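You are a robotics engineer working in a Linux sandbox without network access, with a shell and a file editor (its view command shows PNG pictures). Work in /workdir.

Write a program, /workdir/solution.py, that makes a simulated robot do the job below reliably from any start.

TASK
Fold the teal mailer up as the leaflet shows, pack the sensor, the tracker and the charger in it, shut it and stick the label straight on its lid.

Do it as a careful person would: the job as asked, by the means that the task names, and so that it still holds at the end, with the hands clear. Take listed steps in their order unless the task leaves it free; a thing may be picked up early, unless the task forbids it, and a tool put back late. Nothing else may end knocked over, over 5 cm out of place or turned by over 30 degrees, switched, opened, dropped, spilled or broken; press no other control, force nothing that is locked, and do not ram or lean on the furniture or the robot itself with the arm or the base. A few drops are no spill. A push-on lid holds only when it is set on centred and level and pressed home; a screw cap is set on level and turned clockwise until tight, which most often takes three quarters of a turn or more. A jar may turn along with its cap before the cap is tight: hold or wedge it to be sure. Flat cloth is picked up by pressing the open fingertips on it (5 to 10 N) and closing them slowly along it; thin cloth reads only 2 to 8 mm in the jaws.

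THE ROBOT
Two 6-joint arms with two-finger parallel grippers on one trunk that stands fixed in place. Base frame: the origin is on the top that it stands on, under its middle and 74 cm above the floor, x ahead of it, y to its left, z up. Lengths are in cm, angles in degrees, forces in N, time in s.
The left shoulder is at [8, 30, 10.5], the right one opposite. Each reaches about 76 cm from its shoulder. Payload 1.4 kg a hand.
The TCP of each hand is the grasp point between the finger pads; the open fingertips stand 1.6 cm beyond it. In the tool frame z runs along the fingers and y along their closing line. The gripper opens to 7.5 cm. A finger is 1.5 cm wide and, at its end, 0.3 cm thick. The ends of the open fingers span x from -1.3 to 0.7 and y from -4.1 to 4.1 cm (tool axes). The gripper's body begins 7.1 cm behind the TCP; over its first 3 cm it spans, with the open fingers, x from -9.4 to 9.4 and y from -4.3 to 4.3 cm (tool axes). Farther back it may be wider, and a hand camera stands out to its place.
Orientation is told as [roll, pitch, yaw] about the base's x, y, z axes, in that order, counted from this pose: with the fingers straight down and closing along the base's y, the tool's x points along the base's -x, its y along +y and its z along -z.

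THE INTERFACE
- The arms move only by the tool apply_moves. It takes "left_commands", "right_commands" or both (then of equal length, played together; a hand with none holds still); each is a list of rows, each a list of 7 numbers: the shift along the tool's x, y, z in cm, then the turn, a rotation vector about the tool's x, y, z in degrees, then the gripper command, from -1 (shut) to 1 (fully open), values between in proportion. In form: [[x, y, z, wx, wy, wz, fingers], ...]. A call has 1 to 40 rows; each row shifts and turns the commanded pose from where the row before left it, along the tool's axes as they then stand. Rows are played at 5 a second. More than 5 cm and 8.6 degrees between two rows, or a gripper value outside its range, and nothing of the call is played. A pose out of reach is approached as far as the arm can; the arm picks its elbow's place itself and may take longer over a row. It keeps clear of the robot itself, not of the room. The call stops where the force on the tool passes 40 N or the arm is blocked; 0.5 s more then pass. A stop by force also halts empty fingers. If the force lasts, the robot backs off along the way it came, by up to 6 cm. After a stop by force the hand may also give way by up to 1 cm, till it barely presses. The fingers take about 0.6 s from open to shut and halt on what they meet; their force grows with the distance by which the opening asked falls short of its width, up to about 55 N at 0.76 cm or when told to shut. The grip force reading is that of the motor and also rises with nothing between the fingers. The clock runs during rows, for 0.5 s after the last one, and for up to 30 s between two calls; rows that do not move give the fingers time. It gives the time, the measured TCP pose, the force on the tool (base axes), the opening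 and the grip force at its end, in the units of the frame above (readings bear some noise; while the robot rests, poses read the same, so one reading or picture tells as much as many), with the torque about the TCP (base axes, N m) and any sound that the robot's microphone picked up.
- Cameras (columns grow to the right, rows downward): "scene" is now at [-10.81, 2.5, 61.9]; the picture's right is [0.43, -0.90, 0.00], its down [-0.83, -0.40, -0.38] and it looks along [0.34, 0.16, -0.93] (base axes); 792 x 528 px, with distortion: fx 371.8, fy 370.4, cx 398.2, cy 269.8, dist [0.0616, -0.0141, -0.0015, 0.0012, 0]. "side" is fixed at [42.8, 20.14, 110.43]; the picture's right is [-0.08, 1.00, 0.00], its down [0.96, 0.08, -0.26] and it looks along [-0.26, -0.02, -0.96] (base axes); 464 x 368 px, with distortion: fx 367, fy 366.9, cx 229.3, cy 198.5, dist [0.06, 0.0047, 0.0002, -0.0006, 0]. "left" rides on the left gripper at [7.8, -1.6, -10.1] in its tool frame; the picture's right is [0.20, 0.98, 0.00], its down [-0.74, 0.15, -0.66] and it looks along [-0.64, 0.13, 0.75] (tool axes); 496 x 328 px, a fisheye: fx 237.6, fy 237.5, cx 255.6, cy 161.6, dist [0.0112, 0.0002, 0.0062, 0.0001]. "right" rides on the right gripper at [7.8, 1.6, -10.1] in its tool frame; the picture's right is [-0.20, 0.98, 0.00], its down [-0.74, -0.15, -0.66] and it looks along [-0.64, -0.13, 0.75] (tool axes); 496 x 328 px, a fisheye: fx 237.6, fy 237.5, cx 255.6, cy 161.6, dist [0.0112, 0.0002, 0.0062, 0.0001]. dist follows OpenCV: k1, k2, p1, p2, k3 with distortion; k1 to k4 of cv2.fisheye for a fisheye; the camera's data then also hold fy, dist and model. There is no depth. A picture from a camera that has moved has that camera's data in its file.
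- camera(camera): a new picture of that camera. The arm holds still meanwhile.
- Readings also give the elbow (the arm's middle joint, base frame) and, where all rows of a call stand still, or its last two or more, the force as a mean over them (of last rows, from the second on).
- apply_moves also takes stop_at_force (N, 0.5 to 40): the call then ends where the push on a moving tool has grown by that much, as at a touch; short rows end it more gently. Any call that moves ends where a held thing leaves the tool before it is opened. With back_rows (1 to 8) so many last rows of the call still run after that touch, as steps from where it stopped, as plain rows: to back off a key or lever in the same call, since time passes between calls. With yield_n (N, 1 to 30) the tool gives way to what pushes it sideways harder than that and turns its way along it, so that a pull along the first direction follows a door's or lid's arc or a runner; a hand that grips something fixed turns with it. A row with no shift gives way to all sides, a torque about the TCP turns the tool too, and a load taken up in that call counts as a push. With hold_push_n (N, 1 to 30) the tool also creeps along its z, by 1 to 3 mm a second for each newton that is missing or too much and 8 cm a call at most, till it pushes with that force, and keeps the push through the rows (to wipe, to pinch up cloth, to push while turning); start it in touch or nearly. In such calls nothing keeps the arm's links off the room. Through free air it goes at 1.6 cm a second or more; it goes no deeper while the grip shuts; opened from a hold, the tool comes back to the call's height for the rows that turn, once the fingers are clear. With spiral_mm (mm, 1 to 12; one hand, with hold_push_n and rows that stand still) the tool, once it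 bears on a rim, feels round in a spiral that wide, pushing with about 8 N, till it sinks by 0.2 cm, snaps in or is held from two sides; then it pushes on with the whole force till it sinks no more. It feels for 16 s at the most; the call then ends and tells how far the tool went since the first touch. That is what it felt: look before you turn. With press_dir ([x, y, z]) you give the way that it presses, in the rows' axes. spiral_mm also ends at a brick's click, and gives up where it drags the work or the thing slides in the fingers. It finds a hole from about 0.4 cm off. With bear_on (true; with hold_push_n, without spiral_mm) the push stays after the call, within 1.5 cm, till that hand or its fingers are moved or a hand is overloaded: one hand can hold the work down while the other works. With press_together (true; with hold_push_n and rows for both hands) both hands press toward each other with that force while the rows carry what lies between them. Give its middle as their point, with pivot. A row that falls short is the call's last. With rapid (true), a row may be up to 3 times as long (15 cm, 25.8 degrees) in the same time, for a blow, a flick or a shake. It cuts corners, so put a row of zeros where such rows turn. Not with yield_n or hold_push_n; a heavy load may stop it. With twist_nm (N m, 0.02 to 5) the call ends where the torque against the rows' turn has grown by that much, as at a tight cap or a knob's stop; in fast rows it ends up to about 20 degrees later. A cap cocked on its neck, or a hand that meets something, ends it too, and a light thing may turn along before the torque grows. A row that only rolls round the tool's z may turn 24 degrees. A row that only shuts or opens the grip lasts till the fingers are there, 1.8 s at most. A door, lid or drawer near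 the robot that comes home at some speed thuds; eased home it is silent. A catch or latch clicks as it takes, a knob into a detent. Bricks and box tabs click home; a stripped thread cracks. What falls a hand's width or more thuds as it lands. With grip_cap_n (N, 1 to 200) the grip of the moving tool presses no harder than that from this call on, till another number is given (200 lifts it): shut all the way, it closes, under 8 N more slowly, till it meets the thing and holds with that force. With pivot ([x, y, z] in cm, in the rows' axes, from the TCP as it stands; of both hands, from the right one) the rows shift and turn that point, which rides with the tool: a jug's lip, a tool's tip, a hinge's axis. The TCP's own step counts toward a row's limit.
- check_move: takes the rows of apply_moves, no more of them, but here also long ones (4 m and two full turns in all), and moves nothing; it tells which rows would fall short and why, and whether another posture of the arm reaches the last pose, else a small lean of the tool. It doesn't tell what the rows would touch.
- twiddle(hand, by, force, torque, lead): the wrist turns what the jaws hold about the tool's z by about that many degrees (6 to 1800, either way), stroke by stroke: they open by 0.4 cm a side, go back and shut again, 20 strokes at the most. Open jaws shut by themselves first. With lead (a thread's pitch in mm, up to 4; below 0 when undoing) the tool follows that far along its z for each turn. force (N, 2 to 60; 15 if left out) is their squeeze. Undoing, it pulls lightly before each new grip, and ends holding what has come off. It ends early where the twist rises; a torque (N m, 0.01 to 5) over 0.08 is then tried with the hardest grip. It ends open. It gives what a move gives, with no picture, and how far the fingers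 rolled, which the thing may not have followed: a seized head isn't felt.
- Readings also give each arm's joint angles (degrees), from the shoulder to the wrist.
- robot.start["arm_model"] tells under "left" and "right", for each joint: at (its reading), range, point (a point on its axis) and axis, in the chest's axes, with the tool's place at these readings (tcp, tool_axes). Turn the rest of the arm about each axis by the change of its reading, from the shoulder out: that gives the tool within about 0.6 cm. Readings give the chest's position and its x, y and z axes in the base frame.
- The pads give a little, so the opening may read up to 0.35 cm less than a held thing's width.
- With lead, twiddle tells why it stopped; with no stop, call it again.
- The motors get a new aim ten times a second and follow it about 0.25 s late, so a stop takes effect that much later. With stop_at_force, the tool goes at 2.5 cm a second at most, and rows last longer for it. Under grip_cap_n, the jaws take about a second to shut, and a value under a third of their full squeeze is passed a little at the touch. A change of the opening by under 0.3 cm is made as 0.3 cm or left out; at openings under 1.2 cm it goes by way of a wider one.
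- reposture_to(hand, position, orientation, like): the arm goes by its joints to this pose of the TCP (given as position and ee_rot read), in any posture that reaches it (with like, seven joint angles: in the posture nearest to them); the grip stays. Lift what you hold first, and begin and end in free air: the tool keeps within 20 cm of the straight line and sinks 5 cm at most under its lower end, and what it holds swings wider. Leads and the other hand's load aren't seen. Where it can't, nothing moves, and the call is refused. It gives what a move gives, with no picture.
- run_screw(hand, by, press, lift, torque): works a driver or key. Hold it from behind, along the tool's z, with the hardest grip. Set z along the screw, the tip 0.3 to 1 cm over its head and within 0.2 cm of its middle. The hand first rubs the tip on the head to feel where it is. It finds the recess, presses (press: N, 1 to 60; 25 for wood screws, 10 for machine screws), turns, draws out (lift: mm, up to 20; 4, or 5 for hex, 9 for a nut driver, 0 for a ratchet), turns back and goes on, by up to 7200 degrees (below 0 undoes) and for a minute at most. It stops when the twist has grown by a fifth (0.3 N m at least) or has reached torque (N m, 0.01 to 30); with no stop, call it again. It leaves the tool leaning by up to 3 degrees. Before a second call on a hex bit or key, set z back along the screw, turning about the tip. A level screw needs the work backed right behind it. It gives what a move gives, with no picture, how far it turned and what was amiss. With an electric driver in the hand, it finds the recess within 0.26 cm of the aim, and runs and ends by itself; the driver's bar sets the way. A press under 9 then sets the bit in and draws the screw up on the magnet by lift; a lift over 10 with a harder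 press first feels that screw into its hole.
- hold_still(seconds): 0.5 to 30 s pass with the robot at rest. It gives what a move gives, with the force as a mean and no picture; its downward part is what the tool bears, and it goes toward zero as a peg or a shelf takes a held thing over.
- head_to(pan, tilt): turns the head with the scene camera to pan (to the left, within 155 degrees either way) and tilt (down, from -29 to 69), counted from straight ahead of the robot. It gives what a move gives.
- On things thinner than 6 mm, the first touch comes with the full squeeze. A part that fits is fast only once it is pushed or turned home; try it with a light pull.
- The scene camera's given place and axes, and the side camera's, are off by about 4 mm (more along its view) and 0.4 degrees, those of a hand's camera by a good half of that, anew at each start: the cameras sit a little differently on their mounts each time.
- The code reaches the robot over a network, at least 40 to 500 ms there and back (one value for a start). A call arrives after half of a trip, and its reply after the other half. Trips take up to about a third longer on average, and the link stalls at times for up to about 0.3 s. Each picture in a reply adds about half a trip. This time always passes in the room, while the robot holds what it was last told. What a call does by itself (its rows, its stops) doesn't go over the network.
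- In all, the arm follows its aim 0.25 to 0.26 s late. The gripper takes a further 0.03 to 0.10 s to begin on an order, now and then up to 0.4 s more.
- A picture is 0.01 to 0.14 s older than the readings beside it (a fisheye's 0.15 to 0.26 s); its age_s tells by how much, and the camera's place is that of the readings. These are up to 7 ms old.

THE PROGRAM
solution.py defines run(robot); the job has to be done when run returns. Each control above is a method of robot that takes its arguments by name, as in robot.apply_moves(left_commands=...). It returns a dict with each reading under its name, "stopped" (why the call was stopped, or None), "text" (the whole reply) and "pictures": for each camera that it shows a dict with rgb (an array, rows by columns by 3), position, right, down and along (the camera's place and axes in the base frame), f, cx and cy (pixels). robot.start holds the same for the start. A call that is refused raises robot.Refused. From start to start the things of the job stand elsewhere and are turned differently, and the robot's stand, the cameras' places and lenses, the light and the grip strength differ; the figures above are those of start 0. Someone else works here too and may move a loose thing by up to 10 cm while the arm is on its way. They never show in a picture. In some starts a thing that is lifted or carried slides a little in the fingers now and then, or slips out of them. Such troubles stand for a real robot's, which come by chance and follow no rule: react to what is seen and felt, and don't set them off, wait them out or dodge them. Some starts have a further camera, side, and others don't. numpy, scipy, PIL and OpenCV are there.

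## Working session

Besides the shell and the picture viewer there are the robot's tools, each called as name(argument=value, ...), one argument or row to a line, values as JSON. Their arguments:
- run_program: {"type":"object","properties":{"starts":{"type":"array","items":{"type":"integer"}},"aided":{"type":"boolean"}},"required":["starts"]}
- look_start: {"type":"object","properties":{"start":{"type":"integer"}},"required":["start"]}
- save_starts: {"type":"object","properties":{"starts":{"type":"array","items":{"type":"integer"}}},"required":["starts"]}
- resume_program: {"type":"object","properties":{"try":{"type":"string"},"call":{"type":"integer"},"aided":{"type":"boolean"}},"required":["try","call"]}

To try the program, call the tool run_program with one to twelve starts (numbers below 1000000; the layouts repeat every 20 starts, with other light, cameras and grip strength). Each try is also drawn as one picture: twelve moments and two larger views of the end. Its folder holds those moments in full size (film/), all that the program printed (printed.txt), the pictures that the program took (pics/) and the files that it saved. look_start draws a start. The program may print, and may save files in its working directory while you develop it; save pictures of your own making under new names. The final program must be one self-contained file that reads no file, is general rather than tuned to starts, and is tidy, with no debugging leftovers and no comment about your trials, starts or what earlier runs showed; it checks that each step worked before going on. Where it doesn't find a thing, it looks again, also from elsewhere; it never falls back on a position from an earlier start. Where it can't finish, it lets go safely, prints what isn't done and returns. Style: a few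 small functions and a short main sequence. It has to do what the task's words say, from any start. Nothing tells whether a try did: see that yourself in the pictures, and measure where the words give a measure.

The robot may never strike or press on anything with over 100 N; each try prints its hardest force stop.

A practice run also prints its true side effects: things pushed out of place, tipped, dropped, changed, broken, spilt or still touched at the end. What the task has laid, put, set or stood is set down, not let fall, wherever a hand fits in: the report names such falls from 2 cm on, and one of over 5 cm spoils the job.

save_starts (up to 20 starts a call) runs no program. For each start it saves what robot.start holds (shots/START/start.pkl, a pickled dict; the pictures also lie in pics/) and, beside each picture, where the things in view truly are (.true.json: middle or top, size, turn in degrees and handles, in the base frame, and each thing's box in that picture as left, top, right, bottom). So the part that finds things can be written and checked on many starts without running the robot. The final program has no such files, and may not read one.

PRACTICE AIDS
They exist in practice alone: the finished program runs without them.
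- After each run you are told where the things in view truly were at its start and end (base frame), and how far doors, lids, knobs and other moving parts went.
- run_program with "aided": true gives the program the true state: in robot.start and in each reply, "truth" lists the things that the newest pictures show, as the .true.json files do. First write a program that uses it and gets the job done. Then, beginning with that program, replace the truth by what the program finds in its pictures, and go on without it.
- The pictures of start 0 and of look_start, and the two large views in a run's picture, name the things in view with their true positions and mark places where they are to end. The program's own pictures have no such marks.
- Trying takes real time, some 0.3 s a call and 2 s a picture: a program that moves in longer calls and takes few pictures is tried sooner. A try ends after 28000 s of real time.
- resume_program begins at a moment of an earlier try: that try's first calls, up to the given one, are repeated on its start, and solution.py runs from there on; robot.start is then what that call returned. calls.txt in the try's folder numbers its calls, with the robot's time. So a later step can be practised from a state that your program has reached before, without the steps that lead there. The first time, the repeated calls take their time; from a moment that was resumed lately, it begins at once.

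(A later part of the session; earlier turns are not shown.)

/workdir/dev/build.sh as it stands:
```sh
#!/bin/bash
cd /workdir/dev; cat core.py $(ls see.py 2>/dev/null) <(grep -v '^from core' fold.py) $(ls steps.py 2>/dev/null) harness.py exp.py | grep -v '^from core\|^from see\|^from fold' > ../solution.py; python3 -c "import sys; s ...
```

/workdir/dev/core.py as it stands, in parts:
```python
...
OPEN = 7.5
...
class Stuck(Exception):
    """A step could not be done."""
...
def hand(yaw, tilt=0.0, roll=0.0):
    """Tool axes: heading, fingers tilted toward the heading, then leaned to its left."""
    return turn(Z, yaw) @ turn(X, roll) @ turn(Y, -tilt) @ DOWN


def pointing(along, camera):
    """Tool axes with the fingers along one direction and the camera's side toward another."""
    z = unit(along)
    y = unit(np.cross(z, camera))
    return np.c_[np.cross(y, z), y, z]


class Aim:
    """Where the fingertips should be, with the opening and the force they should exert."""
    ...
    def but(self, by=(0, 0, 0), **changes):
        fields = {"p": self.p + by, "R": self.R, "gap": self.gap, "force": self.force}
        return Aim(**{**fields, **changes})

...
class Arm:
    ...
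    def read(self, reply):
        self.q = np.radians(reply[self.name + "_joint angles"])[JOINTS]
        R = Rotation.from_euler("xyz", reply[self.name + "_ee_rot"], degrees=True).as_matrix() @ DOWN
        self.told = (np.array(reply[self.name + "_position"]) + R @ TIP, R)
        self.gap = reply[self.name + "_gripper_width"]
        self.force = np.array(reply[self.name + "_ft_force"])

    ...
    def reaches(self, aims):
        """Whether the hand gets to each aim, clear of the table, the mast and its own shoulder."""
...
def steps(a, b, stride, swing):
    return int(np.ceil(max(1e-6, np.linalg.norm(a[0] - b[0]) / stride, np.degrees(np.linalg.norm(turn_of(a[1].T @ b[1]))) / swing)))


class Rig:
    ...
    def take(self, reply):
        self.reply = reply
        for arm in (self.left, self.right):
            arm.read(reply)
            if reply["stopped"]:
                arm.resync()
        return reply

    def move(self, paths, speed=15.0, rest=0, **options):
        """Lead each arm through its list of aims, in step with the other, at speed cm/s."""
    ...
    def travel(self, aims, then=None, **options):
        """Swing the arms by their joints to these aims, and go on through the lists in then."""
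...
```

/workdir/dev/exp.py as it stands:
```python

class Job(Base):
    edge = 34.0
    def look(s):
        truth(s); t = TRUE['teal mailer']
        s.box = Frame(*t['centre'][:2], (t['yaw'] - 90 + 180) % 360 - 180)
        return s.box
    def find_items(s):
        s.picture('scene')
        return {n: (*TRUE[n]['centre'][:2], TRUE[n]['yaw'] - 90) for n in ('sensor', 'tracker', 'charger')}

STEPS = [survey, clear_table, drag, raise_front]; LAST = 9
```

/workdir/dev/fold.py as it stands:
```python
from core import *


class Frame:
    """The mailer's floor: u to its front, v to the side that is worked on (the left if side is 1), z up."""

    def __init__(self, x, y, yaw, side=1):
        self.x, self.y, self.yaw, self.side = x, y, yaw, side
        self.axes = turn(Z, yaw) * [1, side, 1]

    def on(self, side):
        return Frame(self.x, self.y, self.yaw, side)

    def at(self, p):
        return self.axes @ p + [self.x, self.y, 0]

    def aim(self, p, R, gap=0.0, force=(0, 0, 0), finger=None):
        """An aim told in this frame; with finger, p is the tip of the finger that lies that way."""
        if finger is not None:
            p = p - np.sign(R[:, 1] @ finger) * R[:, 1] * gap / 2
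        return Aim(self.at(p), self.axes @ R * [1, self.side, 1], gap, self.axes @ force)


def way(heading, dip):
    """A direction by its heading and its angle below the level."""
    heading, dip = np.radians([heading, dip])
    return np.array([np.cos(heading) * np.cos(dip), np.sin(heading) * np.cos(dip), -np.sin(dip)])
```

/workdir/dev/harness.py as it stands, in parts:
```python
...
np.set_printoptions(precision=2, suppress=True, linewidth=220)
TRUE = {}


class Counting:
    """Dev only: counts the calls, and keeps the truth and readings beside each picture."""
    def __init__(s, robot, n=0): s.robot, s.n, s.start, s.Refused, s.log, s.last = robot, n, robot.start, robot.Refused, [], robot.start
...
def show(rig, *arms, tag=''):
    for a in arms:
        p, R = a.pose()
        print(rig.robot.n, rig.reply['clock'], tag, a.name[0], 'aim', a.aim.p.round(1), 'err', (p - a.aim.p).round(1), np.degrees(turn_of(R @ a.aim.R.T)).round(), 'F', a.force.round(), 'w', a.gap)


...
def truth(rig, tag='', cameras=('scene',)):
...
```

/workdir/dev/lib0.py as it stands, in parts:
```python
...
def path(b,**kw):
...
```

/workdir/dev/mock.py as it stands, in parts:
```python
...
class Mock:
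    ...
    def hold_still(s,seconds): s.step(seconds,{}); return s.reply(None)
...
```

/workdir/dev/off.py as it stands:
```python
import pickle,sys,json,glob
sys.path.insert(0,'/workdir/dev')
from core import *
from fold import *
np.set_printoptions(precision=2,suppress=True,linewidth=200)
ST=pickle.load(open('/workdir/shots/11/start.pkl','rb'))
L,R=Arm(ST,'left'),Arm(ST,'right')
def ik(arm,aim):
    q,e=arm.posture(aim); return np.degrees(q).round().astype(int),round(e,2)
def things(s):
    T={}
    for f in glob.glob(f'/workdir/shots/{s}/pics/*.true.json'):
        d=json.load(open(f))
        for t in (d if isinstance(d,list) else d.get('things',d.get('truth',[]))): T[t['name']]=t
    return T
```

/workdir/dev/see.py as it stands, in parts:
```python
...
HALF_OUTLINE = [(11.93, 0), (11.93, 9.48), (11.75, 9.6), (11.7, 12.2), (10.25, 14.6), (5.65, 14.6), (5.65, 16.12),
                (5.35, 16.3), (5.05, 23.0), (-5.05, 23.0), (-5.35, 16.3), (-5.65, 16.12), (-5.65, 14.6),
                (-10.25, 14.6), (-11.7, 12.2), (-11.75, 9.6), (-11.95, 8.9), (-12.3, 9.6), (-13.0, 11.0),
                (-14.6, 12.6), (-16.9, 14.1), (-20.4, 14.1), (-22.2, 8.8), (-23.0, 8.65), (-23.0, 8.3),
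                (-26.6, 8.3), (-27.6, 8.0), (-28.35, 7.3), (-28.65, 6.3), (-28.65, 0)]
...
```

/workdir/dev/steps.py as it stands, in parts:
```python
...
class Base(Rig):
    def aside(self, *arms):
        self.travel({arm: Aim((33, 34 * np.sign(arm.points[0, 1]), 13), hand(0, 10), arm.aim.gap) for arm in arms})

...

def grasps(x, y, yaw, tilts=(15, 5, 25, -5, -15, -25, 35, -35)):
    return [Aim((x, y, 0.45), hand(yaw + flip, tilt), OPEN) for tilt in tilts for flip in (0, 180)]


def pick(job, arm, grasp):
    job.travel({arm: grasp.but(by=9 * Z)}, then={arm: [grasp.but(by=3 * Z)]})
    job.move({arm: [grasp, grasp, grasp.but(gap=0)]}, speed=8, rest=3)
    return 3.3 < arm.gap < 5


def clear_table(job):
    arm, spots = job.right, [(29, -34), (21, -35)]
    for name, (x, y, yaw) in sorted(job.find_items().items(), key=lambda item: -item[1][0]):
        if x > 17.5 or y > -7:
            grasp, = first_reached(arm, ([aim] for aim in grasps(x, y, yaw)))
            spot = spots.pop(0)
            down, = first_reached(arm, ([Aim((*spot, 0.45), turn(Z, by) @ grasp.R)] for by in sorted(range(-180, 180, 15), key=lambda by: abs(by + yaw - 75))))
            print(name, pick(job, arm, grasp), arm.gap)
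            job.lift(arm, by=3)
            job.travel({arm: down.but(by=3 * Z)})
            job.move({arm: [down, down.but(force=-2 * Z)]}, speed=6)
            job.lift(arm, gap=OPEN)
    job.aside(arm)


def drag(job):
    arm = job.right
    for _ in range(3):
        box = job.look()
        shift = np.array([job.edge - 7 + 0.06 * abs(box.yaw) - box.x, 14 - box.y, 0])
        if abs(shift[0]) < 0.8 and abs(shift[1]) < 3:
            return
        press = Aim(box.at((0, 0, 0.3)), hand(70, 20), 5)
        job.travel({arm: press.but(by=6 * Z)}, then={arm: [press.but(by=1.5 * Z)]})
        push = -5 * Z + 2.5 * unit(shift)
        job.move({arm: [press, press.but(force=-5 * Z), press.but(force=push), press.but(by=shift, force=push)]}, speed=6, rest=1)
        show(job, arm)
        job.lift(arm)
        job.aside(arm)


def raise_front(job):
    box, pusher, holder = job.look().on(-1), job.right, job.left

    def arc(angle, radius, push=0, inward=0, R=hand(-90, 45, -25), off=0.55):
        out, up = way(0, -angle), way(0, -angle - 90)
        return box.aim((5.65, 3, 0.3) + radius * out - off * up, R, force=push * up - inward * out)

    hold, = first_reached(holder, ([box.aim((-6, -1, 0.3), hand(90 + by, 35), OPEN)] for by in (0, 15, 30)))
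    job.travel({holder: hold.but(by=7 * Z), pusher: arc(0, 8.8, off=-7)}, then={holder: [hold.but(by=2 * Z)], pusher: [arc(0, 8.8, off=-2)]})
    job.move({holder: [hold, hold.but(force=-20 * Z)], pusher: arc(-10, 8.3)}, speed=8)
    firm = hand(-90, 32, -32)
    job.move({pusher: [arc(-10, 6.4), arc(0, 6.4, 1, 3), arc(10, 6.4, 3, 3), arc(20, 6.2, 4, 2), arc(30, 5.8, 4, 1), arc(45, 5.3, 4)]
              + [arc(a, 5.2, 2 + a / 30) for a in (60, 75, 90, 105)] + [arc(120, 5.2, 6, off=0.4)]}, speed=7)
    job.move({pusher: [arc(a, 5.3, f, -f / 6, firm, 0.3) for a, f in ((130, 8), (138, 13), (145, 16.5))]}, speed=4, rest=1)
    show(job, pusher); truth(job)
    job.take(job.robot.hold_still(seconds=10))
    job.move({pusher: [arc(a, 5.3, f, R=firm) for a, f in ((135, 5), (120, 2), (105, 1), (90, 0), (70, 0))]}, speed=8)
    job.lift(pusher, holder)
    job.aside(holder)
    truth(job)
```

run_program(
  starts=[11,19,12],
  aided=true,
)

```text
start 11: the program ran to its end; ended at 88 s after 44 calls; force stops 0; side effects: none; picture: runs/017_start11/film.png
truly, at the start (base frame, cm): teal mailer middle [25.8, 9.1, 0.2], turned 92.0 degrees; sensor middle [24.7, -21.1, 0.9], turned 88.0 degrees; teal mailer inside top [25.4, 9.1, 0.3], turned 92.0 degrees; tracker middle [13.4, -19.8, 0.9], turned 118.0 degrees; charger middle [1.3, -14.4, 0.9], turned 87.0 degrees; label middle [13.2, 53.2, 7.5], turned 119.0 degrees; teal mailer right front ear middle [34.1, 21.3, 0.2], turned to -0.0 degrees (shut 90.0, open 0.0); teal mailer right inner wall middle [25.3, 29.0, 0.2], turned to 0.0 degrees (shut 90.0, open 0.0); teal mailer right wall top middle [25.4, 25.6, 0.2], turned to 0.0 degrees (shut 90.0, open 0.0); teal mailer right outer wall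 middle [25.5, 22.1, 0.2], turned to -0.0 degrees (shut 90.0, open 0.0); teal mailer front wall middle [34.6, 9.3, 0.2], turned to -0.0 degrees (shut 90.0, open 0.0); teal mailer left inner wall middle [26.4, -10.8, 0.2], turned to 0.0 degrees (shut 90.0, open 0.0); teal mailer right back ear middle [16.8, 20.8, 0.2], turned to 0.0 degrees (shut 90.0, open 0.0); teal mailer left wall top middle [26.3, -7.4, 0.2], turned to 0.0 degrees (shut 90.0, open 0.0); teal mailer left front ear middle [34.8, -2.6, 0.2], turned to -0.0 degrees (shut 90.0, open 0.0); teal mailer left outer wall middle [26.2, -3.9, 0.2], turned to -0.0 degrees (shut 90.0, open 0.0)
truly, at the end (base frame, cm): teal mailer middle [27.3, 12.1, 0.2], turned 92.0 degrees; sensor middle [24.9, -20.4, 0.9], turned 87.0 degrees; teal mailer inside top [26.9, 12.1, 0.3], turned 92.0 degrees; tracker middle [13.4, -19.8, 0.9], turned 118.0 degrees; charger middle [1.3, -14.4, 0.9], turned 87.0 degrees; label middle [13.2, 53.2, 7.5], turned 119.0 degrees; teal mailer front wall middle [32.8, 12.3, 3.3], turned to 94.1 degrees (shut 90.0, open 0.0); teal mailer left front ear middle [34.8, 0.9, 3.3], turned to -38.1 degrees (shut 90.0, open 0.0); teal mailer right front ear middle [33.9, 23.8, 3.3], turned to -38.1 degrees (shut 90.0, open 0.0); teal mailer right inner wall middle [26.6, 32.0, 0.2], turned to -0.0 degrees (shut 90.0, open 0.0); teal mailer right wall top middle [26.7, 28.6, 0.2], turned to -0.0 degrees (shut 90.0, open 0.0); teal mailer right outer wall middle [26.8, 25.1, 0.2], turned to 0.0 degrees (shut 90.0, open 0.0); teal mailer left outer wall middle [27.8, -0.9, 0.2], turned to 0.0 degrees (shut 90.0, open 0.0); teal mailer left wall top middle [28.0, -4.4, 0.2], turned to 0.0 degrees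 (shut 90.0, open 0.0); teal mailer back wall middle [18.5, 11.8, 0.2], turned to -0.0 degrees (shut 90.0, open 0.0); teal mailer right back ear middle [18.2, 23.8, 0.2], turned to 0.1 degrees (shut 90.0, open 0.0)
truly, parts that move: teal mailer right front ear turns from 90 (shut) to 0 (open) degrees: -0 at the start, -71 to -0 on the way, -38.1 at the end; teal mailer right inner wall turns from 90 (shut) to 0 (open) degrees: 0 at the start, 0 to 0 on the way, -0 at the end; teal mailer right wall top turns from 90 (shut) to 0 (open) degrees: 0 at the start, 0 to 0 on the way, -0 at the end; teal mailer right outer wall turns from 90 (shut) to 0 (open) degrees: -0 at the start, -0 to -0 on the way, 0 at the end; teal mailer front wall turns from 90 (shut) to 0 (open) degrees: -0 at the start, -0 to 158.9 on the way, 94.1 at the end; teal mailer left inner wall turns from 90 (shut) to 0 (open) degrees: 0 at the start, 0 to 0 on the way, 0 at the end; teal mailer right back ear turns from 90 (shut) to 0 (open) degrees: 0 at the start, 0 to 0.1 on the way, 0.1 at the end; teal mailer left wall top turns from 90 (shut) to 0 (open) degrees: 0 at the start, 0 to 0 on the way, 0 at the end
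[26.09  8.86  1.34 -0.19  0.03 -0.01 -0.13 -0.17  0.36] [-0.45  0.02 -0.15 -5.11  0.01 -2.72] [-0.07 -0.26 -0.04  1.03  2.03  4.16]
== 1 survey call 16 t 21.7 cpu 4
sensor False 0.0
== 2 clear_table call 25 t 39.9 cpu 0
  T 26  box [25.8, 9.1, 0.2] 2 tilt 0
28 47.5  r aim [27.1 14.   0.3] err [ 0.3 -0.2  0.3] [ 1. -0. -1.] F [ -3. -10.   4.] w 5.0
  T 31  box [27.1, 12.5, 0.2] 2 tilt 0
== 3 drag call 32 t 55.2 cpu 0
  T 33  box [27.1, 12.5, 0.2] 2 tilt 0
37 68.7  r aim [28.7  9.6  3.6] err [ 0.3 -0.1 -0.1] [ 0. -1. -1.] F [14.  3. 11.] w 0.0
  T 38  box [27.4, 12.2, 0.2] 2 tilt 0 front 145 -fe -21 +fe -21
  T 43  box [27.3, 12.1, 0.2] 2 tilt 0 front 94 -fe -38 +fe -38
== 4 raise_front call 44 t 88.4 cpu 0

start 19: the program ran to its end; ended at 161 s after 59 calls; force stops 0; side effects: none; picture: runs/017_start19/film.png
truly, at the start (base frame, cm): teal mailer middle [21.4, 17.8, 0.2], turned 63.0 degrees; sensor middle [22.4, -6.0, 0.9], turned 99.0 degrees; teal mailer inside top [21.0, 17.9, 0.3], turned 63.0 degrees; tracker middle [24.0, -15.1, 0.9], turned 115.0 degrees; charger middle [7.7, -10.0, 0.9], turned 86.0 degrees; label middle [8.6, 51.9, 7.5], turned 65.0 degrees; teal mailer right front ear middle [34.5, 24.6, 0.2], turned to -0.0 degrees (shut 90.0, open 0.0); teal mailer right inner wall middle [30.4, 35.5, 0.2], turned to 0.0 degrees (shut 90.0, open 0.0); teal mailer right wall top middle [28.8, 32.5, 0.2], turned to 0.0 degrees (shut 90.0, open 0.0); teal mailer right outer wall middle [27.2, 29.4, 0.2], turned to -0.0 degrees (shut 90.0, open 0.0); teal mailer front wall middle [29.2, 13.8, 0.2], turned to 0.0 degrees (shut 90.0, open 0.0); teal mailer right back ear middle [19.1, 32.4, 0.2], turned to 0.0 degrees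 (shut 90.0, open 0.0); teal mailer back wall middle [13.5, 21.7, 0.2], turned to -0.0 degrees (shut 90.0, open 0.0); teal mailer right lid wing middle [10.8, 35.5, 0.2], turned to 0.0 degrees (shut 90.0, open 0.0); teal mailer left front ear middle [23.7, 3.2, 0.2], turned to -0.0 degrees (shut 90.0, open 0.0); teal mailer left outer wall middle [15.5, 6.2, 0.2], turned to -0.0 degrees (shut 90.0, open 0.0)
truly, at the end (base frame, cm): teal mailer middle [28.1, 14.9, 0.2], turned 61.0 degrees; sensor middle [25.6, -6.0, 0.9], turned 64.0 degrees; teal mailer inside top [27.7, 15.1, 0.3], turned 61.0 degrees; tracker middle [28.3, -33.8, 0.9], turned 160.0 degrees; charger middle [7.7, -10.0, 0.9], turned 86.0 degrees; label middle [8.6, 51.9, 7.5], turned 65.0 degrees; teal mailer front wall middle [32.8, 12.3, 3.3], turned to 94.5 degrees (shut 90.0, open 0.0); teal mailer left front ear middle [28.8, 1.5, 3.3], turned to -39.1 degrees (shut 90.0, open 0.0); teal mailer right inner wall middle [37.6, 32.4, 0.2], turned to 0.0 degrees (shut 90.0, open 0.0); teal mailer right wall top middle [36.0, 29.4, 0.2], turned to 0.0 degrees (shut 90.0, open 0.0); teal mailer right back ear middle [26.2, 29.6, 0.2], turned to 0.2 degrees (shut 90.0, open 0.0); teal mailer right outer wall middle [34.3, 26.3, 0.2], turned to 0.0 degrees (shut 90.0, open 0.0); teal mailer left outer wall middle [21.9, 3.5, 0.2], turned to 0.0 degrees (shut 90.0, open 0.0); teal mailer right front ear middle [39.7, 21.6, 3.3], turned to -39.1 degrees (shut 90.0, open 0.0); teal mailer right lid wing middle [18.0, 32.9, 0.2], turned to 0.0 degrees (shut 90.0, open 0.0); teal mailer left wall top middle [20.2, 0.4, 0.2], turned to 0.0 degrees (shut 90.0, open 0.0)
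truly, parts that move: teal mailer right front ear turns from 90 (shut) to 0 (open) degrees: -0 at the start, -71.1 to -0 on the way, -39.1 at the end; teal mailer right inner wall turns from 90 (shut) to 0 (open) degrees: 0 at the start, 0 to 0 on the way, 0 at the end; teal mailer right wall top turns from 90 (shut) to 0 (open) degrees: 0 at the start, 0 to 0 on the way, 0 at the end; teal mailer right outer wall turns from 90 (shut) to 0 (open) degrees: -0 at the start, -0 to -0 on the way, 0 at the end; teal mailer front wall turns from 90 (shut) to 0 (open) degrees: 0 at the start, 0 to 158.9 on the way, 94.5 at the end; teal mailer right back ear turns from 90 (shut) to 0 (open) degrees: 0 at the start, 0 to 0.2 on the way, 0.2 at the end; teal mailer back wall turns from 90 (shut) to 0 (open) degrees: -0 at the start, -0 to -0 on the way, 0 at the end; teal mailer right lid wing turns from 90 (shut) to 0 (open) degrees: 0 at the start, 0 to 0 on the way, 0 at the end
[ 21.32  17.44 -26.78   0.09  -0.14  -0.02   0.13   0.08  -0.01] [-0.04 -0.25 -0.03  1.16  0.25 -3.2 ] [-0.15 -0.34  0.06  2.83  0.4  -1.64]
== 1 survey call 16 t 30.4 cpu 4
tracker False 6.12
sensor False 0.0
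== 2 clear_table call 31 t 69.5 cpu 0
  T 32  box [21.4, 18.9, 0.2] -25 tilt 0
34 79.7  r aim [28.5 14.   0.3] err [0.2 0.1 0.3] [ 1.  0. -1.] F [-0.  9.  8.] w 4.96
  T 37  box [25.4, 16.8, 0.2] -27 tilt 0
39 96.1  r aim [28.6 14.   0.3] err [ 0.1 -0.1  0.2] [ 1.  0. -1.] F [1. 9. 7.] w 4.96
  T 42  box [27.3, 15.5, 0.2] -28 tilt 0
44 111.9  r aim [28.7 14.   0.3] err [-0.  -0.1  0.2] [ 1.  0. -1.] F [-1.  8.  8.] w 4.93
== 3 drag call 47 t 120.5 cpu 0
  T 48  box [28.1, 14.9, 0.2] -28 tilt 0
52 136.1  r aim [28.  11.6  3.6] err [-0.5 -0.5 -0.3] [-1.  1. -1.] F [10. -4. 13.] w 0.0
  T 53  box [28.1, 14.9, 0.2] -28 tilt 0 front 146 -fe -24
  T 58  box [28.1, 14.9, 0.2] -29 tilt 0 front 94 -fe -39 +fe -39
== 4 raise_front call 59 t 161.0 cpu 0

start 12: the program ran to its end; ended at 115 s after 49 calls; force stops 0; side effects: none; picture: runs/017_start12/film.png
truly, at the start (base frame, cm): teal mailer middle [21.9, 18.1, 0.2], turned 119.0 degrees; sensor middle [22.1, -15.2, 0.9], turned 74.0 degrees; teal mailer inside top [21.6, 17.9, 0.3], turned 119.0 degrees; tracker middle [13.0, -16.4, 0.9], turned 87.0 degrees; charger middle [3.3, -10.4, 0.9], turned 64.0 degrees; label middle [14.9, 51.8, 7.5], turned 59.0 degrees; teal mailer front wall middle [29.7, 22.2, 0.2], turned to 0.0 degrees (shut 90.0, open 0.0); teal mailer right front ear middle [23.8, 32.7, 0.2], turned to -0.0 degrees (shut 90.0, open 0.0); teal mailer left front ear middle [35.3, 11.7, 0.2], turned to -0.0 degrees (shut 90.0, open 0.0); teal mailer right outer wall middle [15.7, 29.5, 0.2], turned to -0.0 degrees (shut 90.0, open 0.0); teal mailer left outer wall middle [28.2, 6.6, 0.2], turned to -0.0 degrees (shut 90.0, open 0.0); teal mailer right wall top middle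 [14.1, 32.5, 0.2], turned to 0.0 degrees (shut 90.0, open 0.0); teal mailer left wall top middle [29.8, 3.6, 0.2], turned to 0.0 degrees (shut 90.0, open 0.0); teal mailer right inner wall middle [12.4, 35.6, 0.2], turned to 0.0 degrees (shut 90.0, open 0.0); teal mailer left inner wall middle [31.5, 0.6, 0.2], turned to 0.0 degrees (shut 90.0, open 0.0); teal mailer back wall middle [14.2, 13.8, 0.2], turned to -0.0 degrees (shut 90.0, open 0.0)
truly, at the end (base frame, cm): teal mailer middle [28.2, 14.7, 0.2], turned 115.0 degrees; sensor middle [24.2, -11.5, 0.9], turned 72.0 degrees; teal mailer inside top [27.8, 14.6, 0.3], turned 115.0 degrees; tracker middle [13.0, -16.4, 0.9], turned 87.0 degrees; charger middle [3.3, -10.4, 0.9], turned 64.0 degrees; label middle [14.9, 51.8, 7.5], turned 59.0 degrees; teal mailer front wall middle [36.1, 18.4, 0.2], turned to 0.0 degrees (shut 90.0, open 0.0); teal mailer left front ear middle [41.1, 7.5, 0.2], turned to 0.0 degrees (shut 90.0, open 0.0); teal mailer right front ear middle [31.0, 29.3, 0.2], turned to 0.2 degrees (shut 90.0, open 0.0); teal mailer left outer wall middle [33.7, 2.9, 0.2], turned to 0.2 degrees (shut 90.0, open 0.0); teal mailer left wall top middle [35.2, -0.2, 0.2], turned to -0.0 degrees (shut 90.0, open 0.0); teal mailer right wall top middle [21.2, 29.7, 0.2], turned to 0.0 degrees (shut 90.0, open 0.0); teal mailer right outer wall middle [22.7, 26.5, 0.2], turned to 0.0 degrees (shut 90.0, open 0.0); teal mailer right inner wall middle [19.8, 32.8, 0.2], turned to 0.0 degrees (shut 90.0, open 0.0); teal mailer left inner wall middle [36.6, -3.3, 0.2], turned to -0.0 degrees (shut 90.0, open 0.0); teal mailer back wall middle [20.2, 11.0, 0.2], turned to -0.0 degrees (shut 90.0, open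 0.0)
truly, parts that move: teal mailer front wall turns from 90 (shut) to 0 (open) degrees: 0 at the start, -0.1 to 0.1 on the way, 0 at the end; teal mailer right front ear turns from 90 (shut) to 0 (open) degrees: -0 at the start, -0 to 0.2 on the way, 0.2 at the end; teal mailer left front ear turns from 90 (shut) to 0 (open) degrees: -0 at the start, -0 to -0 on the way, 0 at the end; teal mailer right outer wall turns from 90 (shut) to 0 (open) degrees: -0 at the start, -0.3 to -0 on the way, 0 at the end; teal mailer left outer wall turns from 90 (shut) to 0 (open) degrees: -0 at the start, -0 to 0.3 on the way, 0.2 at the end; teal mailer right wall top turns from 90 (shut) to 0 (open) degrees: 0 at the start, 0 to 0 on the way, 0 at the end; teal mailer left wall top turns from 90 (shut) to 0 (open) degrees: 0 at the start, 0 to 0 on the way, -0 at the end; teal mailer right inner wall turns from 90 (shut) to 0 (open) degrees: 0 at the start, 0 to 0 on the way, 0 at the end
[21.93 17.8  28.36  0.05  0.3  -0.25 -0.38  0.04  0.08] [-0.38  0.01  0.02  0.78 -1.4   0.16] [-0.46 -0.06  0.07  2.74 -2.99 -1.68]
== 1 survey call 16 t 26.3 cpu 4
sensor False 0.0
== 2 clear_table call 25 t 46.5 cpu 0
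  T 26  box [21.9, 18.1, 0.2] 29 tilt 0
28 55.7  r aim [28.7 14.   0.3] err [0.4 0.1 0.2] [ 1.  0. -1.] F [1. 7. 6.] w 5.01
  T 31  box [26.4, 16.0, 0.2] 26 tilt 0
33 70.6  r aim [28.6 14.   0.3] err [0.1 0.1 0.2] [ 0.  1. -1.] F [0. 9. 8.] w 4.98
  T 36  box [28.0, 15.0, 0.2] 25 tilt 0
== 3 drag call 37 t 79.1 cpu 0
  T 38  box [28.0, 15.0, 0.2] 25 tilt 0
42 93.9  r aim [30.6 12.9  3.6] err [-1.6  0.3 -3. ] [ 6. -4. -3.] F [ 8.  3. 13.] w 0.0
  T 43  box [28.0, 15.0, 0.2] 25 tilt 0
  T 48  box [28.2, 14.7, 0.2] 25 tilt 0
== 4 raise_front call 49 t 114.8 cpu 1
```

```bash
cd /workdir
ls runs/017_start12/film runs/017_start12/pics | tr '\n' ' '; cat runs/017_start12/calls.txt | tail -14
```

```text
runs/017_start12/film: 00_0s.png 01_8s.png 02_25s.png 03_32s.png 04_45s.png 05_53s.png 06_68s.png 07_78s.png 08_86s.png 09_94s.png 10_113s.png 11_115s.png  runs/017_start12/pics: 000_left.json 000_left.png 000_right.json 000_right.png 000_scene.json 000_scene.png 000_side.json 000_side.png 002_scene.json 002_scene.png 004_left.json 004_left.png 005_right.json 005_right.png 008_left.json 008_left.png 009_right.json 009_right.png 011_left.json 011_left.png 012_right.json 012_right.png 015_left.json 015_left.png 016_right.json 016_right.png 020_scene.json 020_scene.png 032_scene.json 032_scene.png 039_scene.json 039_scene.png 046_scene.json 046_scene.png 048_scene.json 048_scene.png 055_scene.json 055_scene.png 062_scene.json 062_scene.png 36 77.8 s camera
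37 79.1 s hold_still
38 79.3 s camera
39 86.3 s apply_moves
40 88.3 s apply_moves
41 91.9 s apply_moves
42 93.9 s apply_moves
43 94.1 s camera
44 104.9 s hold_still
45 107.2 s apply_moves
46 109.5 s apply_moves
47 113.2 s apply_moves
48 113.4 s camera
49 114.8 s hold_still
```

View /workdir/runs/017_start12/film.png

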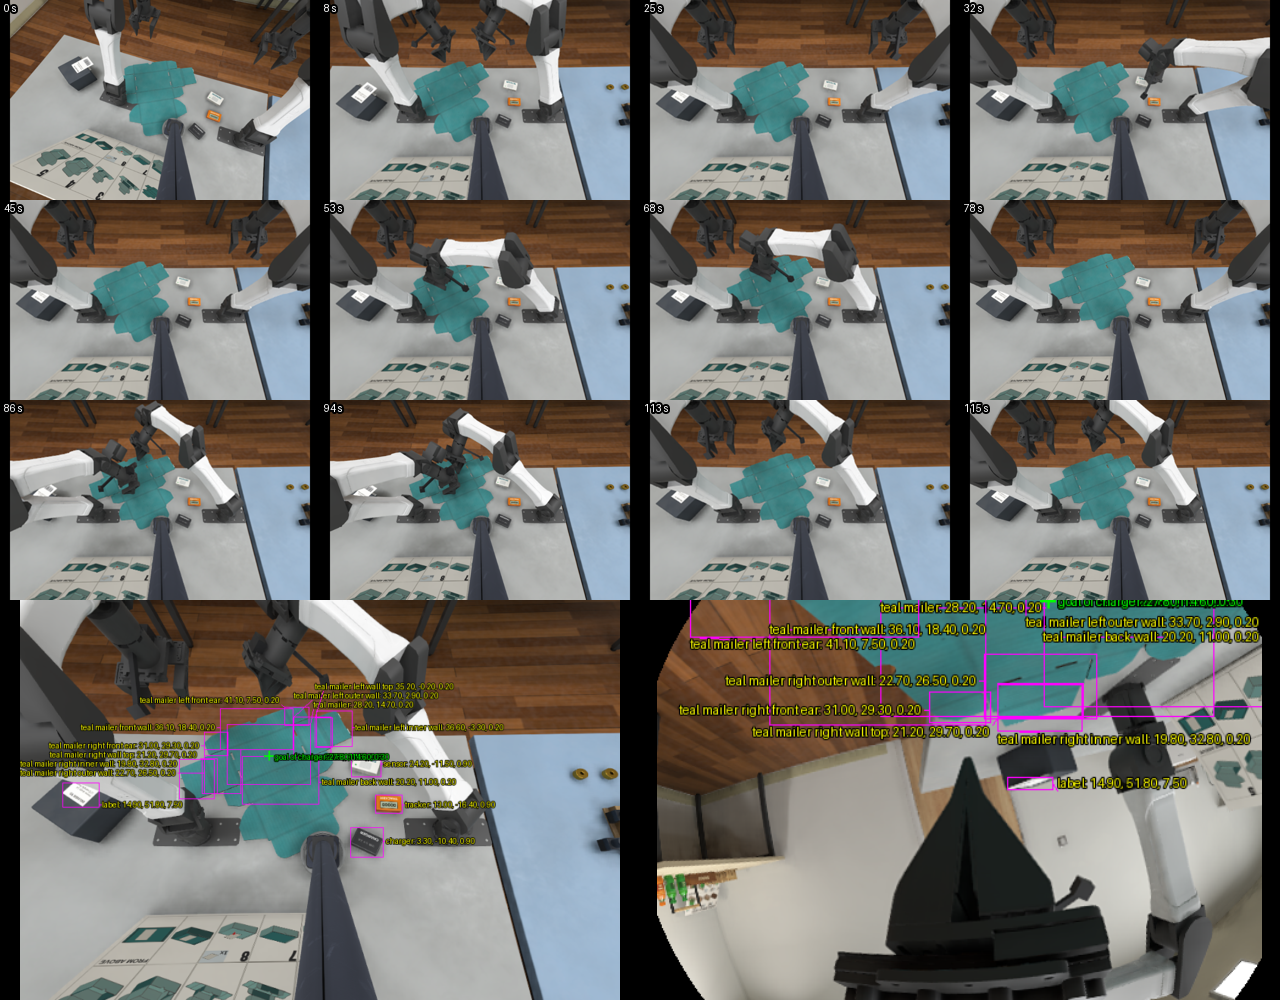

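```bash
cd /workdir/dev; cat > t7.py <<'E'
from off import *
from see import *
O=np.array(HALF_OUTLINE); O=np.r_[O,O[::-1]*[1,-1]]; O=np.vstack([np.linspace(a,b,6) for a,b in zip(O,O[1:])]); O=O[O[:,0]<6]
def chk(path,v):
    for a,b in zip(path,path[1:]):
        for x,y,yaw in np.linspace(a,b,4)[1:]:
            f=Frame(x,y,yaw); P=np.array([f.at([*o,0]) for o in O])[:,:2]; com=f.at([-5.9,0,0])
            print(f'{x:.0f} {y:.0f} {yaw:.0f}','Lbase',np.linalg.norm(P-[6,30],axis=1).min().round(1),'pole',np.linalg.norm(P,axis=1).min().round(1),'ymax',P[P[:,1].argmax()].round(),'items',np.linalg.norm(np.maximum(P-[17.5,-7],0)*[1,1],axis=1).min().round(1),'com',com[:2].round(),
                  *[(t,*ik(R,f.aim((5.65,v,6),hand(90,t)))) for t in (0,)], ik(R,f.aim((5.65,v,6),hand(90,15)))[1])
chk([(28,14,0),(35,11,-15),(36,6,-45),(31,1,-90),(27,-1,-125),(26.5,-1,-152)],4)
for v in(0,3,6):
  for t in(-20,-10,0,10,20): print(v,t,ik(R,Frame(26.5,-1,-152).aim((5.65,v,3),hand(90,t))),ik(R,Frame(28,14,29).aim((5.65,v,3),hand(90,t))))
E
python3 t7.py; python3 - <<'E'
import sys; sys.path.insert(0,'/workdir/dev')
from off import *
for s in range(20):
    T=things(s); out=[]
    for n in('sensor','tracker','charger'):
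        t=T[n]; c=np.array([*t['centre'][:2],.4]); o=''
        for fl in (0,-180):
            ok=[tl for tl in range(-30,51,10) if R.reaches([Aim(c+dz*Z,hand(t['yaw']+fl,tl)) for dz in(0,7)])]
            o+=f" {t['yaw']+fl:.0f}:{ok[0]}..{ok[-1]}" if ok else ' -'
        out.append(f'{n[0]} {c[0]:.0f},{c[1]:.0f}{o}')
    print(s,*out,sep=' | ')
E
```

```text
30 13 -5 Lbase 5.3 pole 7.7 ymax [27. 36.] items 5.8 com [24. 14.] (0, array([ 59,  72,   5,  85,  90, -27]), np.float64(5.14)) 2.28
33 12 -10 Lbase 5.4 pole 9.8 ymax [32. 36.] items 6.2 com [27. 13.] (0, array([ 56,  72,   5,  85,  90, -25]), np.float64(5.27)) 2.46
35 11 -15 Lbase 5.8 pole 11.9 ymax [36. 35.] items 6.7 com [29. 13.] (0, array([ 52,  72,   5,  85,  90, -23]), np.float64(5.47)) 2.75
35 9 -25 Lbase 6.7 pole 12.1 ymax [40. 32.] items 3.5 com [30. 12.] (0, array([ 50,  71,   6,  85,  90, -16]), np.float64(4.84)) 1.5
36 8 -35 Lbase 8.5 pole 13.4 ymax [27. 31.] items 0.8 com [31. 11.] (0, array([47, 67, 12, 85, 90, -9]), np.float64(4.23)) 0.58
36 6 -45 Lbase 9.5 pole 15.6 ymax [21. 31.] items 0.1 com [32. 10.] (0, array([44, 63, 19, 85, 90, -2]), np.float64(3.39)) 0.0
34 4 -60 Lbase 9.2 pole 12.2 ymax [26. 33.] items 0.0 com [31.  9.] (0, array([41, 56, 33, 85, 90, 11]), np.float64(1.58)) 0.0
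33 3 -75 Lbase 12.1 pole 9.3 ymax [31. 32.] items 0.0 com [31.  8.] (0, array([39, 48, 49, 84, 90, 24]), np.float64(0.0)) 0.0
31 1 -90 Lbase 13.9 pole 8.0 ymax [37. 30.] items 2.3 com [31.  7.] (0, array([37, 34, 72, 74, 90, 37]), np.float64(0.0)) 0.0
30 0 -102 Lbase 15.6 pole 6.1 ymax [29. 30.] items 4.8 com [31.  6.] (0, array([37, 25, 85, 70, 90, 49]), np.float64(0.0)) 0.0
28 -0 -113 Lbase 16.9 pole 6.7 ymax [33. 29.] items 7.3 com [31.  5.] (0, array([37, 18, 95, 67, 90, 61]), np.float64(0.0)) 0.0
27 -1 -125 Lbase 14.6 pole 9.6 ymax [37. 26.] items 9.7 com [30.  4.] (0, array([ 39,  10, 105,  65,  90,  74]), np.float64(0.0)) 0.0
27 -1 -134 Lbase 13.8 pole 12.7 ymax [41. 24.] items 12.1 com [31.  3.] (0, array([ 40,   7, 109,  65,  90,  84]), np.float64(0.0)) 0.0
27 -1 -143 Lbase 14.2 pole 15.1 ymax [34. 23.] items 13.4 com [31.  3.] (0, array([ 42,   4, 112,  64,  90,  95]), np.float64(0.0)) 0.0
26 -1 -152 Lbase 14.0 pole 17.3 ymax [20. 22.] items 10.9 com [32.  2.] (0, array([ 45,   1, 115,  64,  90, 107]), np.float64(0.0)) 0.32
0 -20 (array([ 40,   3, 126,  46,  70, 103]), np.float64(0.0)) (array([ 69,  73,  13,  85, 107, -56]), np.float64(5.91))
0 -10 (array([ 46,   3, 122,  52,  81, 109]), np.float64(0.0)) (array([ 67,  71,  13,  85,  99, -56]), np.float64(4.58))
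0 0 (array([ 52,   6, 117,  57,  90, 114]), np.float64(0.0)) (array([ 64,  71,  13,  85,  90, -56]), np.float64(3.29))
0 10 (array([ 56,  10, 111,  63,  97, 115]), np.float64(1.09)) (array([ 61,  70,  13,  85,  82, -58]), np.float64(2.04))
0 20 (array([ 60,  14, 106,  69, 103, 115]), np.float64(2.4)) (array([ 58,  74,   5,  85,  73, -59]), np.float64(0.73))
3 -20 (array([ 34,   2, 127,  49,  70,  96]), np.float64(0.0)) (array([ 71,  77,   6,  85, 106, -51]), np.float64(6.73))
3 -10 (array([ 40,   2, 123,  53,  80, 102]), np.float64(0.0)) (array([ 69,  76,   6,  85,  98, -52]), np.float64(5.31))
3 0 (array([ 47,   4, 119,  57,  90, 109]), np.float64(0.0)) (array([ 66,  75,   6,  85,  90, -54]), np.float64(3.93))
3 10 (array([ 53,   7, 114,  63,  99, 115]), np.float64(0.0)) (array([ 64,  74,   6,  85,  82, -55]), np.float64(2.62))
3 20 (array([ 56,  11, 110,  68, 105, 115]), np.float64(1.39)) (array([ 61,  74,   5,  85,  73, -56]), np.float64(1.38))
6 -20 (array([ 27,   3, 126,  51,  70,  89]), np.float64(0.0)) (array([ 73,  78,   5,  85, 105, -49]), np.float64(7.58))
6 -10 (array([ 34,   1, 124,  54,  80,  96]), np.float64(0.0)) (array([ 71,  76,   5,  85,  98, -50]), np.float64(6.18))
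6 0 (array([ 40,   2, 121,  57,  90, 102]), np.float64(0.0)) (array([ 69,  76,   5,  85,  90, -51]), np.float64(4.86))
6 10 (array([ 47,   4, 117,  62,  99, 109]), np.float64(0.0)) (array([ 66,  75,   5,  85,  82, -53]), np.float64(3.67))
6 20 (array([ 53,   8, 113,  67, 108, 115]), np.float64(0.3)) (array([ 63,  75,   5,  85,  74, -53]), np.float64(2.67))
0 | s 25,-17 68:-20..40 - | t 16,-15 64:-20..-10 - | c 8,-13 76:-20..-10 -
1 | s 27,-15 102:-30..40 -78:-30..10 | t 13,-17 92:-30..-20 - | c 6,-15 - -
2 | s 22,-23 82:-30..40 -98:-30..0 | t 14,-18 56:-20..-20 - | c 2,-13 - -
3 | s 24,-13 67:-20..40 - | t 12,-13 77:-20..-10 - | c 2,-14 - -
4 | s 27,-14 115:-30..40 -65:-30..20 | t 14,-14 80:-20..-10 - | c 4,-9 - -
5 | s 23,-8 99:-20..40 -81:-30..-20 | t 14,-9 117:0..40 -63:-30..-20 | c 3,-13 - -
6 | s 22,-17 109:-30..40 -71:-30..10 | t 13,-9 58:-20..10 - | c 4,-13 - -
7 | s 26,-8 92:-10..40 - | t 15,-15 79:-20..-10 - | c 1,-12 - -
8 | s 23,-8 101:-20..40 -79:-30..-20 | t 14,-15 48:-20..-10 - | c 13,-0 131:20..40 -49:-30..-10
9 | s 27,-14 128:-30..40 -52:-30..40 | t 18,-16 77:-20..-10 - | c 3,-14 - -
10 | s 23,-18 116:-30..40 -64:-30..20 | t 14,-10 104:-20..40 -76:-30..-30 | c 4,-11 - -
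11 | s 25,-21 88:-30..40 -92:-30..10 | t 13,-20 - - | c 1,-14 - -
12 | s 22,-15 74:-20..30 - | t 13,-16 87:-30..-20 - | c 3,-10 - -
13 | s 14,-3 76:-10..40 - | t 20,-14 101:-30..40 -79:-30..-10 | c 5,-14 - -
14 | s 27,-18 127:-30..30 -53:-30..40 | t 17,-13 103:-30..40 -77:-30..-10 | c 8,-15 - -
15 | s 25,-14 71:-20..40 - | t 16,-10 90:-20..20 - | c 7,-8 - -
16 | s 27,-14 126:-30..40 -54:-30..40 | t 17,-16 87:-20..-10 - | c 7,-10 128:20..40 -52:-30..-20
17 | s 28,-14 85:-20..40 -95:-30..-20 | t 12,-10 80:-20..10 - | c 4,-15 - -
18 | s 28,-11 96:-20..40 -84:-30..-10 | t 20,-14 99:-30..40 -81:-30..-10 | c 3,-14 - -
19 | s 22,-6 99:-20..40 - | t 24,-15 115:-30..40 -65:-30..20 | c 8,-10 - -
```

```bash
cd /workdir/dev; python3 - <<'E'
s=open('steps.py').read()
s=s.replace('''def grasps(x, y, yaw, tilts=(15, 5, 25, -5, -15, -25, 35, -35)):
    return [Aim((x, y, 0.45), hand(yaw + flip, tilt), OPEN) for tilt in tilts for flip in (0, 180)]
''','''def grasps(name, x, y, yaw, tilts=(15, 5, 25, -5, -15, -25, 35, -35)):
    yaw += 0 if name == "sensor" else 90
    return [Aim((x, y, 0.45), hand(yaw + flip, tilt), OPEN) for tilt in tilts for flip in (0, 180)]
''')
s=s.replace("return 3.3 < arm.gap < 5","return 3.3 < arm.gap")
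s=s.replace("grasps(x, y, yaw)))","grasps(name, x, y, yaw)))").replace("abs(by + yaw - 75)","abs(by + yaw - 90)")
s=s.replace('''        shift = np.array([job.edge - 7 + 0.06 * abs(box.yaw) - box.x, 14 - box.y, 0])
        if abs(shift[0]) < 0.8 and abs(shift[1]) < 3:
            return
        press = Aim(box.at((0, 0, 0.3)), hand(70, 20), 5)
''','''        shift = np.array([job.edge - 7 + 0.06 * abs(box.yaw) - box.x, 14 + 0.15 * max(box.yaw, 0) - box.y, 0])
        if abs(shift[0]) < 1 and abs(shift[1]) < 4:
            return
        shift *= min(1.65, 16 / np.linalg.norm(shift))
        press = Aim(box.at((0, 0, 0.3)) - 0.2 * shift, hand(70, 20), 3)
''')
s=s.replace("arc(-10, 6.4), arc(0, 6.4, 1, 3), arc(10, 6.4, 3, 3), arc(20, 6.2, 4, 2), arc(30, 5.8, 4, 1), arc(45, 5.3, 4)","arc(-12, 5.4), arc(0, 5.3, 1, 1), arc(15, 5.3, 3, 1), arc(30, 5.3, 3), arc(45, 5.3, 4)")
s=s.replace("hold_still(seconds=10)","hold_still(seconds=job.hold)")
s+='''

def shift_box(job, stations):
    """Carry the mailer by its front wall through these stations, with a new grip where one runs out."""
    def pinch(box, v, R, lift):
        return box.aim((5.65, v, 3.0 + lift), R)

    def progress(arm, v, R):
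        aims = [pinch(box, v, R, 5)] + [pinch(station, v, R, lift) for station in stations]
        return next((k for k, aim in enumerate(aims) if not arm.reaches([aim])), len(aims)) - 1

    while stations:
        box, lift = job.look(), 3.0 if len(stations) > 3 else 1.0
        count, (arm, v, R) = max(((progress(*grip), grip) for grip in [
            (arm, v, hand(heading, tilt)) for v in (0, 3, -3) for tilt in (10, 0, 20, -10, -20, 30)
            for heading in (90, -90) for arm in (job.right, job.left)]), key=lambda choice: choice[0])
        if count < 1:
            raise Stuck("no hand can carry the mailer on")
        print('grip', arm.name, v, R[:, 2], count, len(stations))
        grip = pinch(box, v, R, 0).but(gap=4)
        job.travel({arm: grip.but(by=6 * Z)})
        job.move({arm: [grip, grip.but(gap=0)]}, speed=10, rest=3)
        carried = [pinch(station, v, R, lift) for station in [box] + stations[:count]]
        job.move({arm: carried + [carried[-1].but(by=-lift * Z)]}, speed=10, rest=1)
        show(job, arm)
        job.lift(arm, by=6, gap=4)
        job.aside(arm)
        stations = stations[count:]


def turn_round(job):
    knots = [-152, -125, -90, -45, 0, 35]
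    xs, ys = np.array([-7.5, -7, -4, -1, -1, -2]) + job.edge, [-1, -1, 2, 7, 13, 19]
    shift_box(job, [Frame(np.interp(yaw, knots, xs), np.interp(yaw, knots, ys), yaw) for yaw in np.linspace(job.box.yaw, -152, 11)])


def raise_back(job):
    box, pusher, holder = job.look().on(-1), job.left, job.right

    def push(angle, radius, v, dip, lean, push=0, off=0.5, down=0):
        out, up = way(180, -angle), way(180, -angle - 90)
        lid, dip, lean = min(angle, 90), np.radians(dip), np.radians(lean)
        along = -np.cos(dip) * Y - np.sin(dip) * way(180, -lid)
        R = pointing(np.cos(lean) * along + np.sin(lean) * way(180, -lid - 90), np.sin(dip) * Y - np.cos(dip) * way(180, -lid))
        return box.aim((-5.65, v, 0.15) + radius * out - off * up, R, force=push * up - down * out)

    hold = box.aim((2.8, 3, 0.3), pointing(way(90, 80) - 0.08 * X, -Y))
    job.travel({holder: hold.but(by=10 * Z), pusher: push(0, 11, 20, 22, -12, off=-7)},
               then={holder: [hold.but(by=2 * Z)], pusher: [push(0, 11, 17, 22, -12, off=2.5)]})
    job.move({holder: [hold, hold.but(force=-20 * Z)]}, speed=8)
    job.move({pusher: [push(0, 10, 10, 22, -12, off=2.5)]}, speed=8); show(job, pusher, holder); truth(job)
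    job.move({pusher: [push(0, 9.5, 9, 22, -12, 1), push(15, 9, 8, 22, 0, 1), push(30, 8, 7, 24, 12, 1.5)]}, speed=8); show(job, pusher); truth(job)
    job.move({pusher: [push(45, 7, 6.5, 28, 22, 1.5), push(60, 6, 5.5, 32, 32, 2), push(75, 5.4, 5.5, 36, 36, 2.5), push(90, 5.2, 5.5, 38, 38, 3)]}, speed=8); show(job, pusher); truth(job)
    job.move({pusher: [push(105, 5.2, 5.5, 38, 38, 4, down=1), push(120, 5.2, 5.5, 38, 38, 5, 0.3, 1)]}, speed=8); show(job, pusher); truth(job)
    job.move({pusher: [push(135, 5.2, 5.5, 38, 38, 8, 0.2, 2), push(146, 5.2, 5.5, 38, 38, 15, 0.2, 3)]}, speed=4, rest=1); show(job, pusher); truth(job)
    job.take(job.robot.hold_still(seconds=job.hold)); truth(job)
    job.move({pusher: [push(a, 5.2, 5.5, 38, 38, f) for a, f in ((130, 3), (105, 1), (90, 0))] + [push(90, 5.2, 5.5, 38, 38, off=4)]}, speed=8); truth(job)
    job.move({pusher: push(90, 5.2, 17, 38, 10, off=7).but(by=2 * Z)}, speed=8)
    job.lift(pusher, holder)
    job.aside(pusher, holder)
    truth(job)
'''
open('steps.py','w').write(s)
s=open('exp.py').read()
s=s.replace("TRUE[n]['yaw'] - 90","TRUE[n]['yaw']").replace("raise_front]","raise_front, turn_round, raise_back]")
s=s.replace("    edge = 34.0\n","    edge = 34.0\n    hold = 4\n")
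open('exp.py','w').write(s)
E
bash build.sh
cat > pr.sh <<'E'
#!/bin/bash
for f in /workdir/runs/$1_start*/printed.txt; do echo "## $f"; tail -n ${2:-60} $f | cut -c1-220; done
E
chmod +x pr.sh
python3 - <<'E'
s=open('/workdir/dev/harness.py').read()
if 'builtins' not in s:
    s=s.replace("TRUE = {}\n","""TRUE = {}
import builtins
def print(*a, **k):
    with open('log.txt', 'a') as f: builtins.print(*a, **k, file=f)
""")
open('/workdir/dev/harness.py','w').write(s)
E
sed -i 's/printed.txt/log.txt/' pr.sh; bash build.sh
```

```text
(no output)
```

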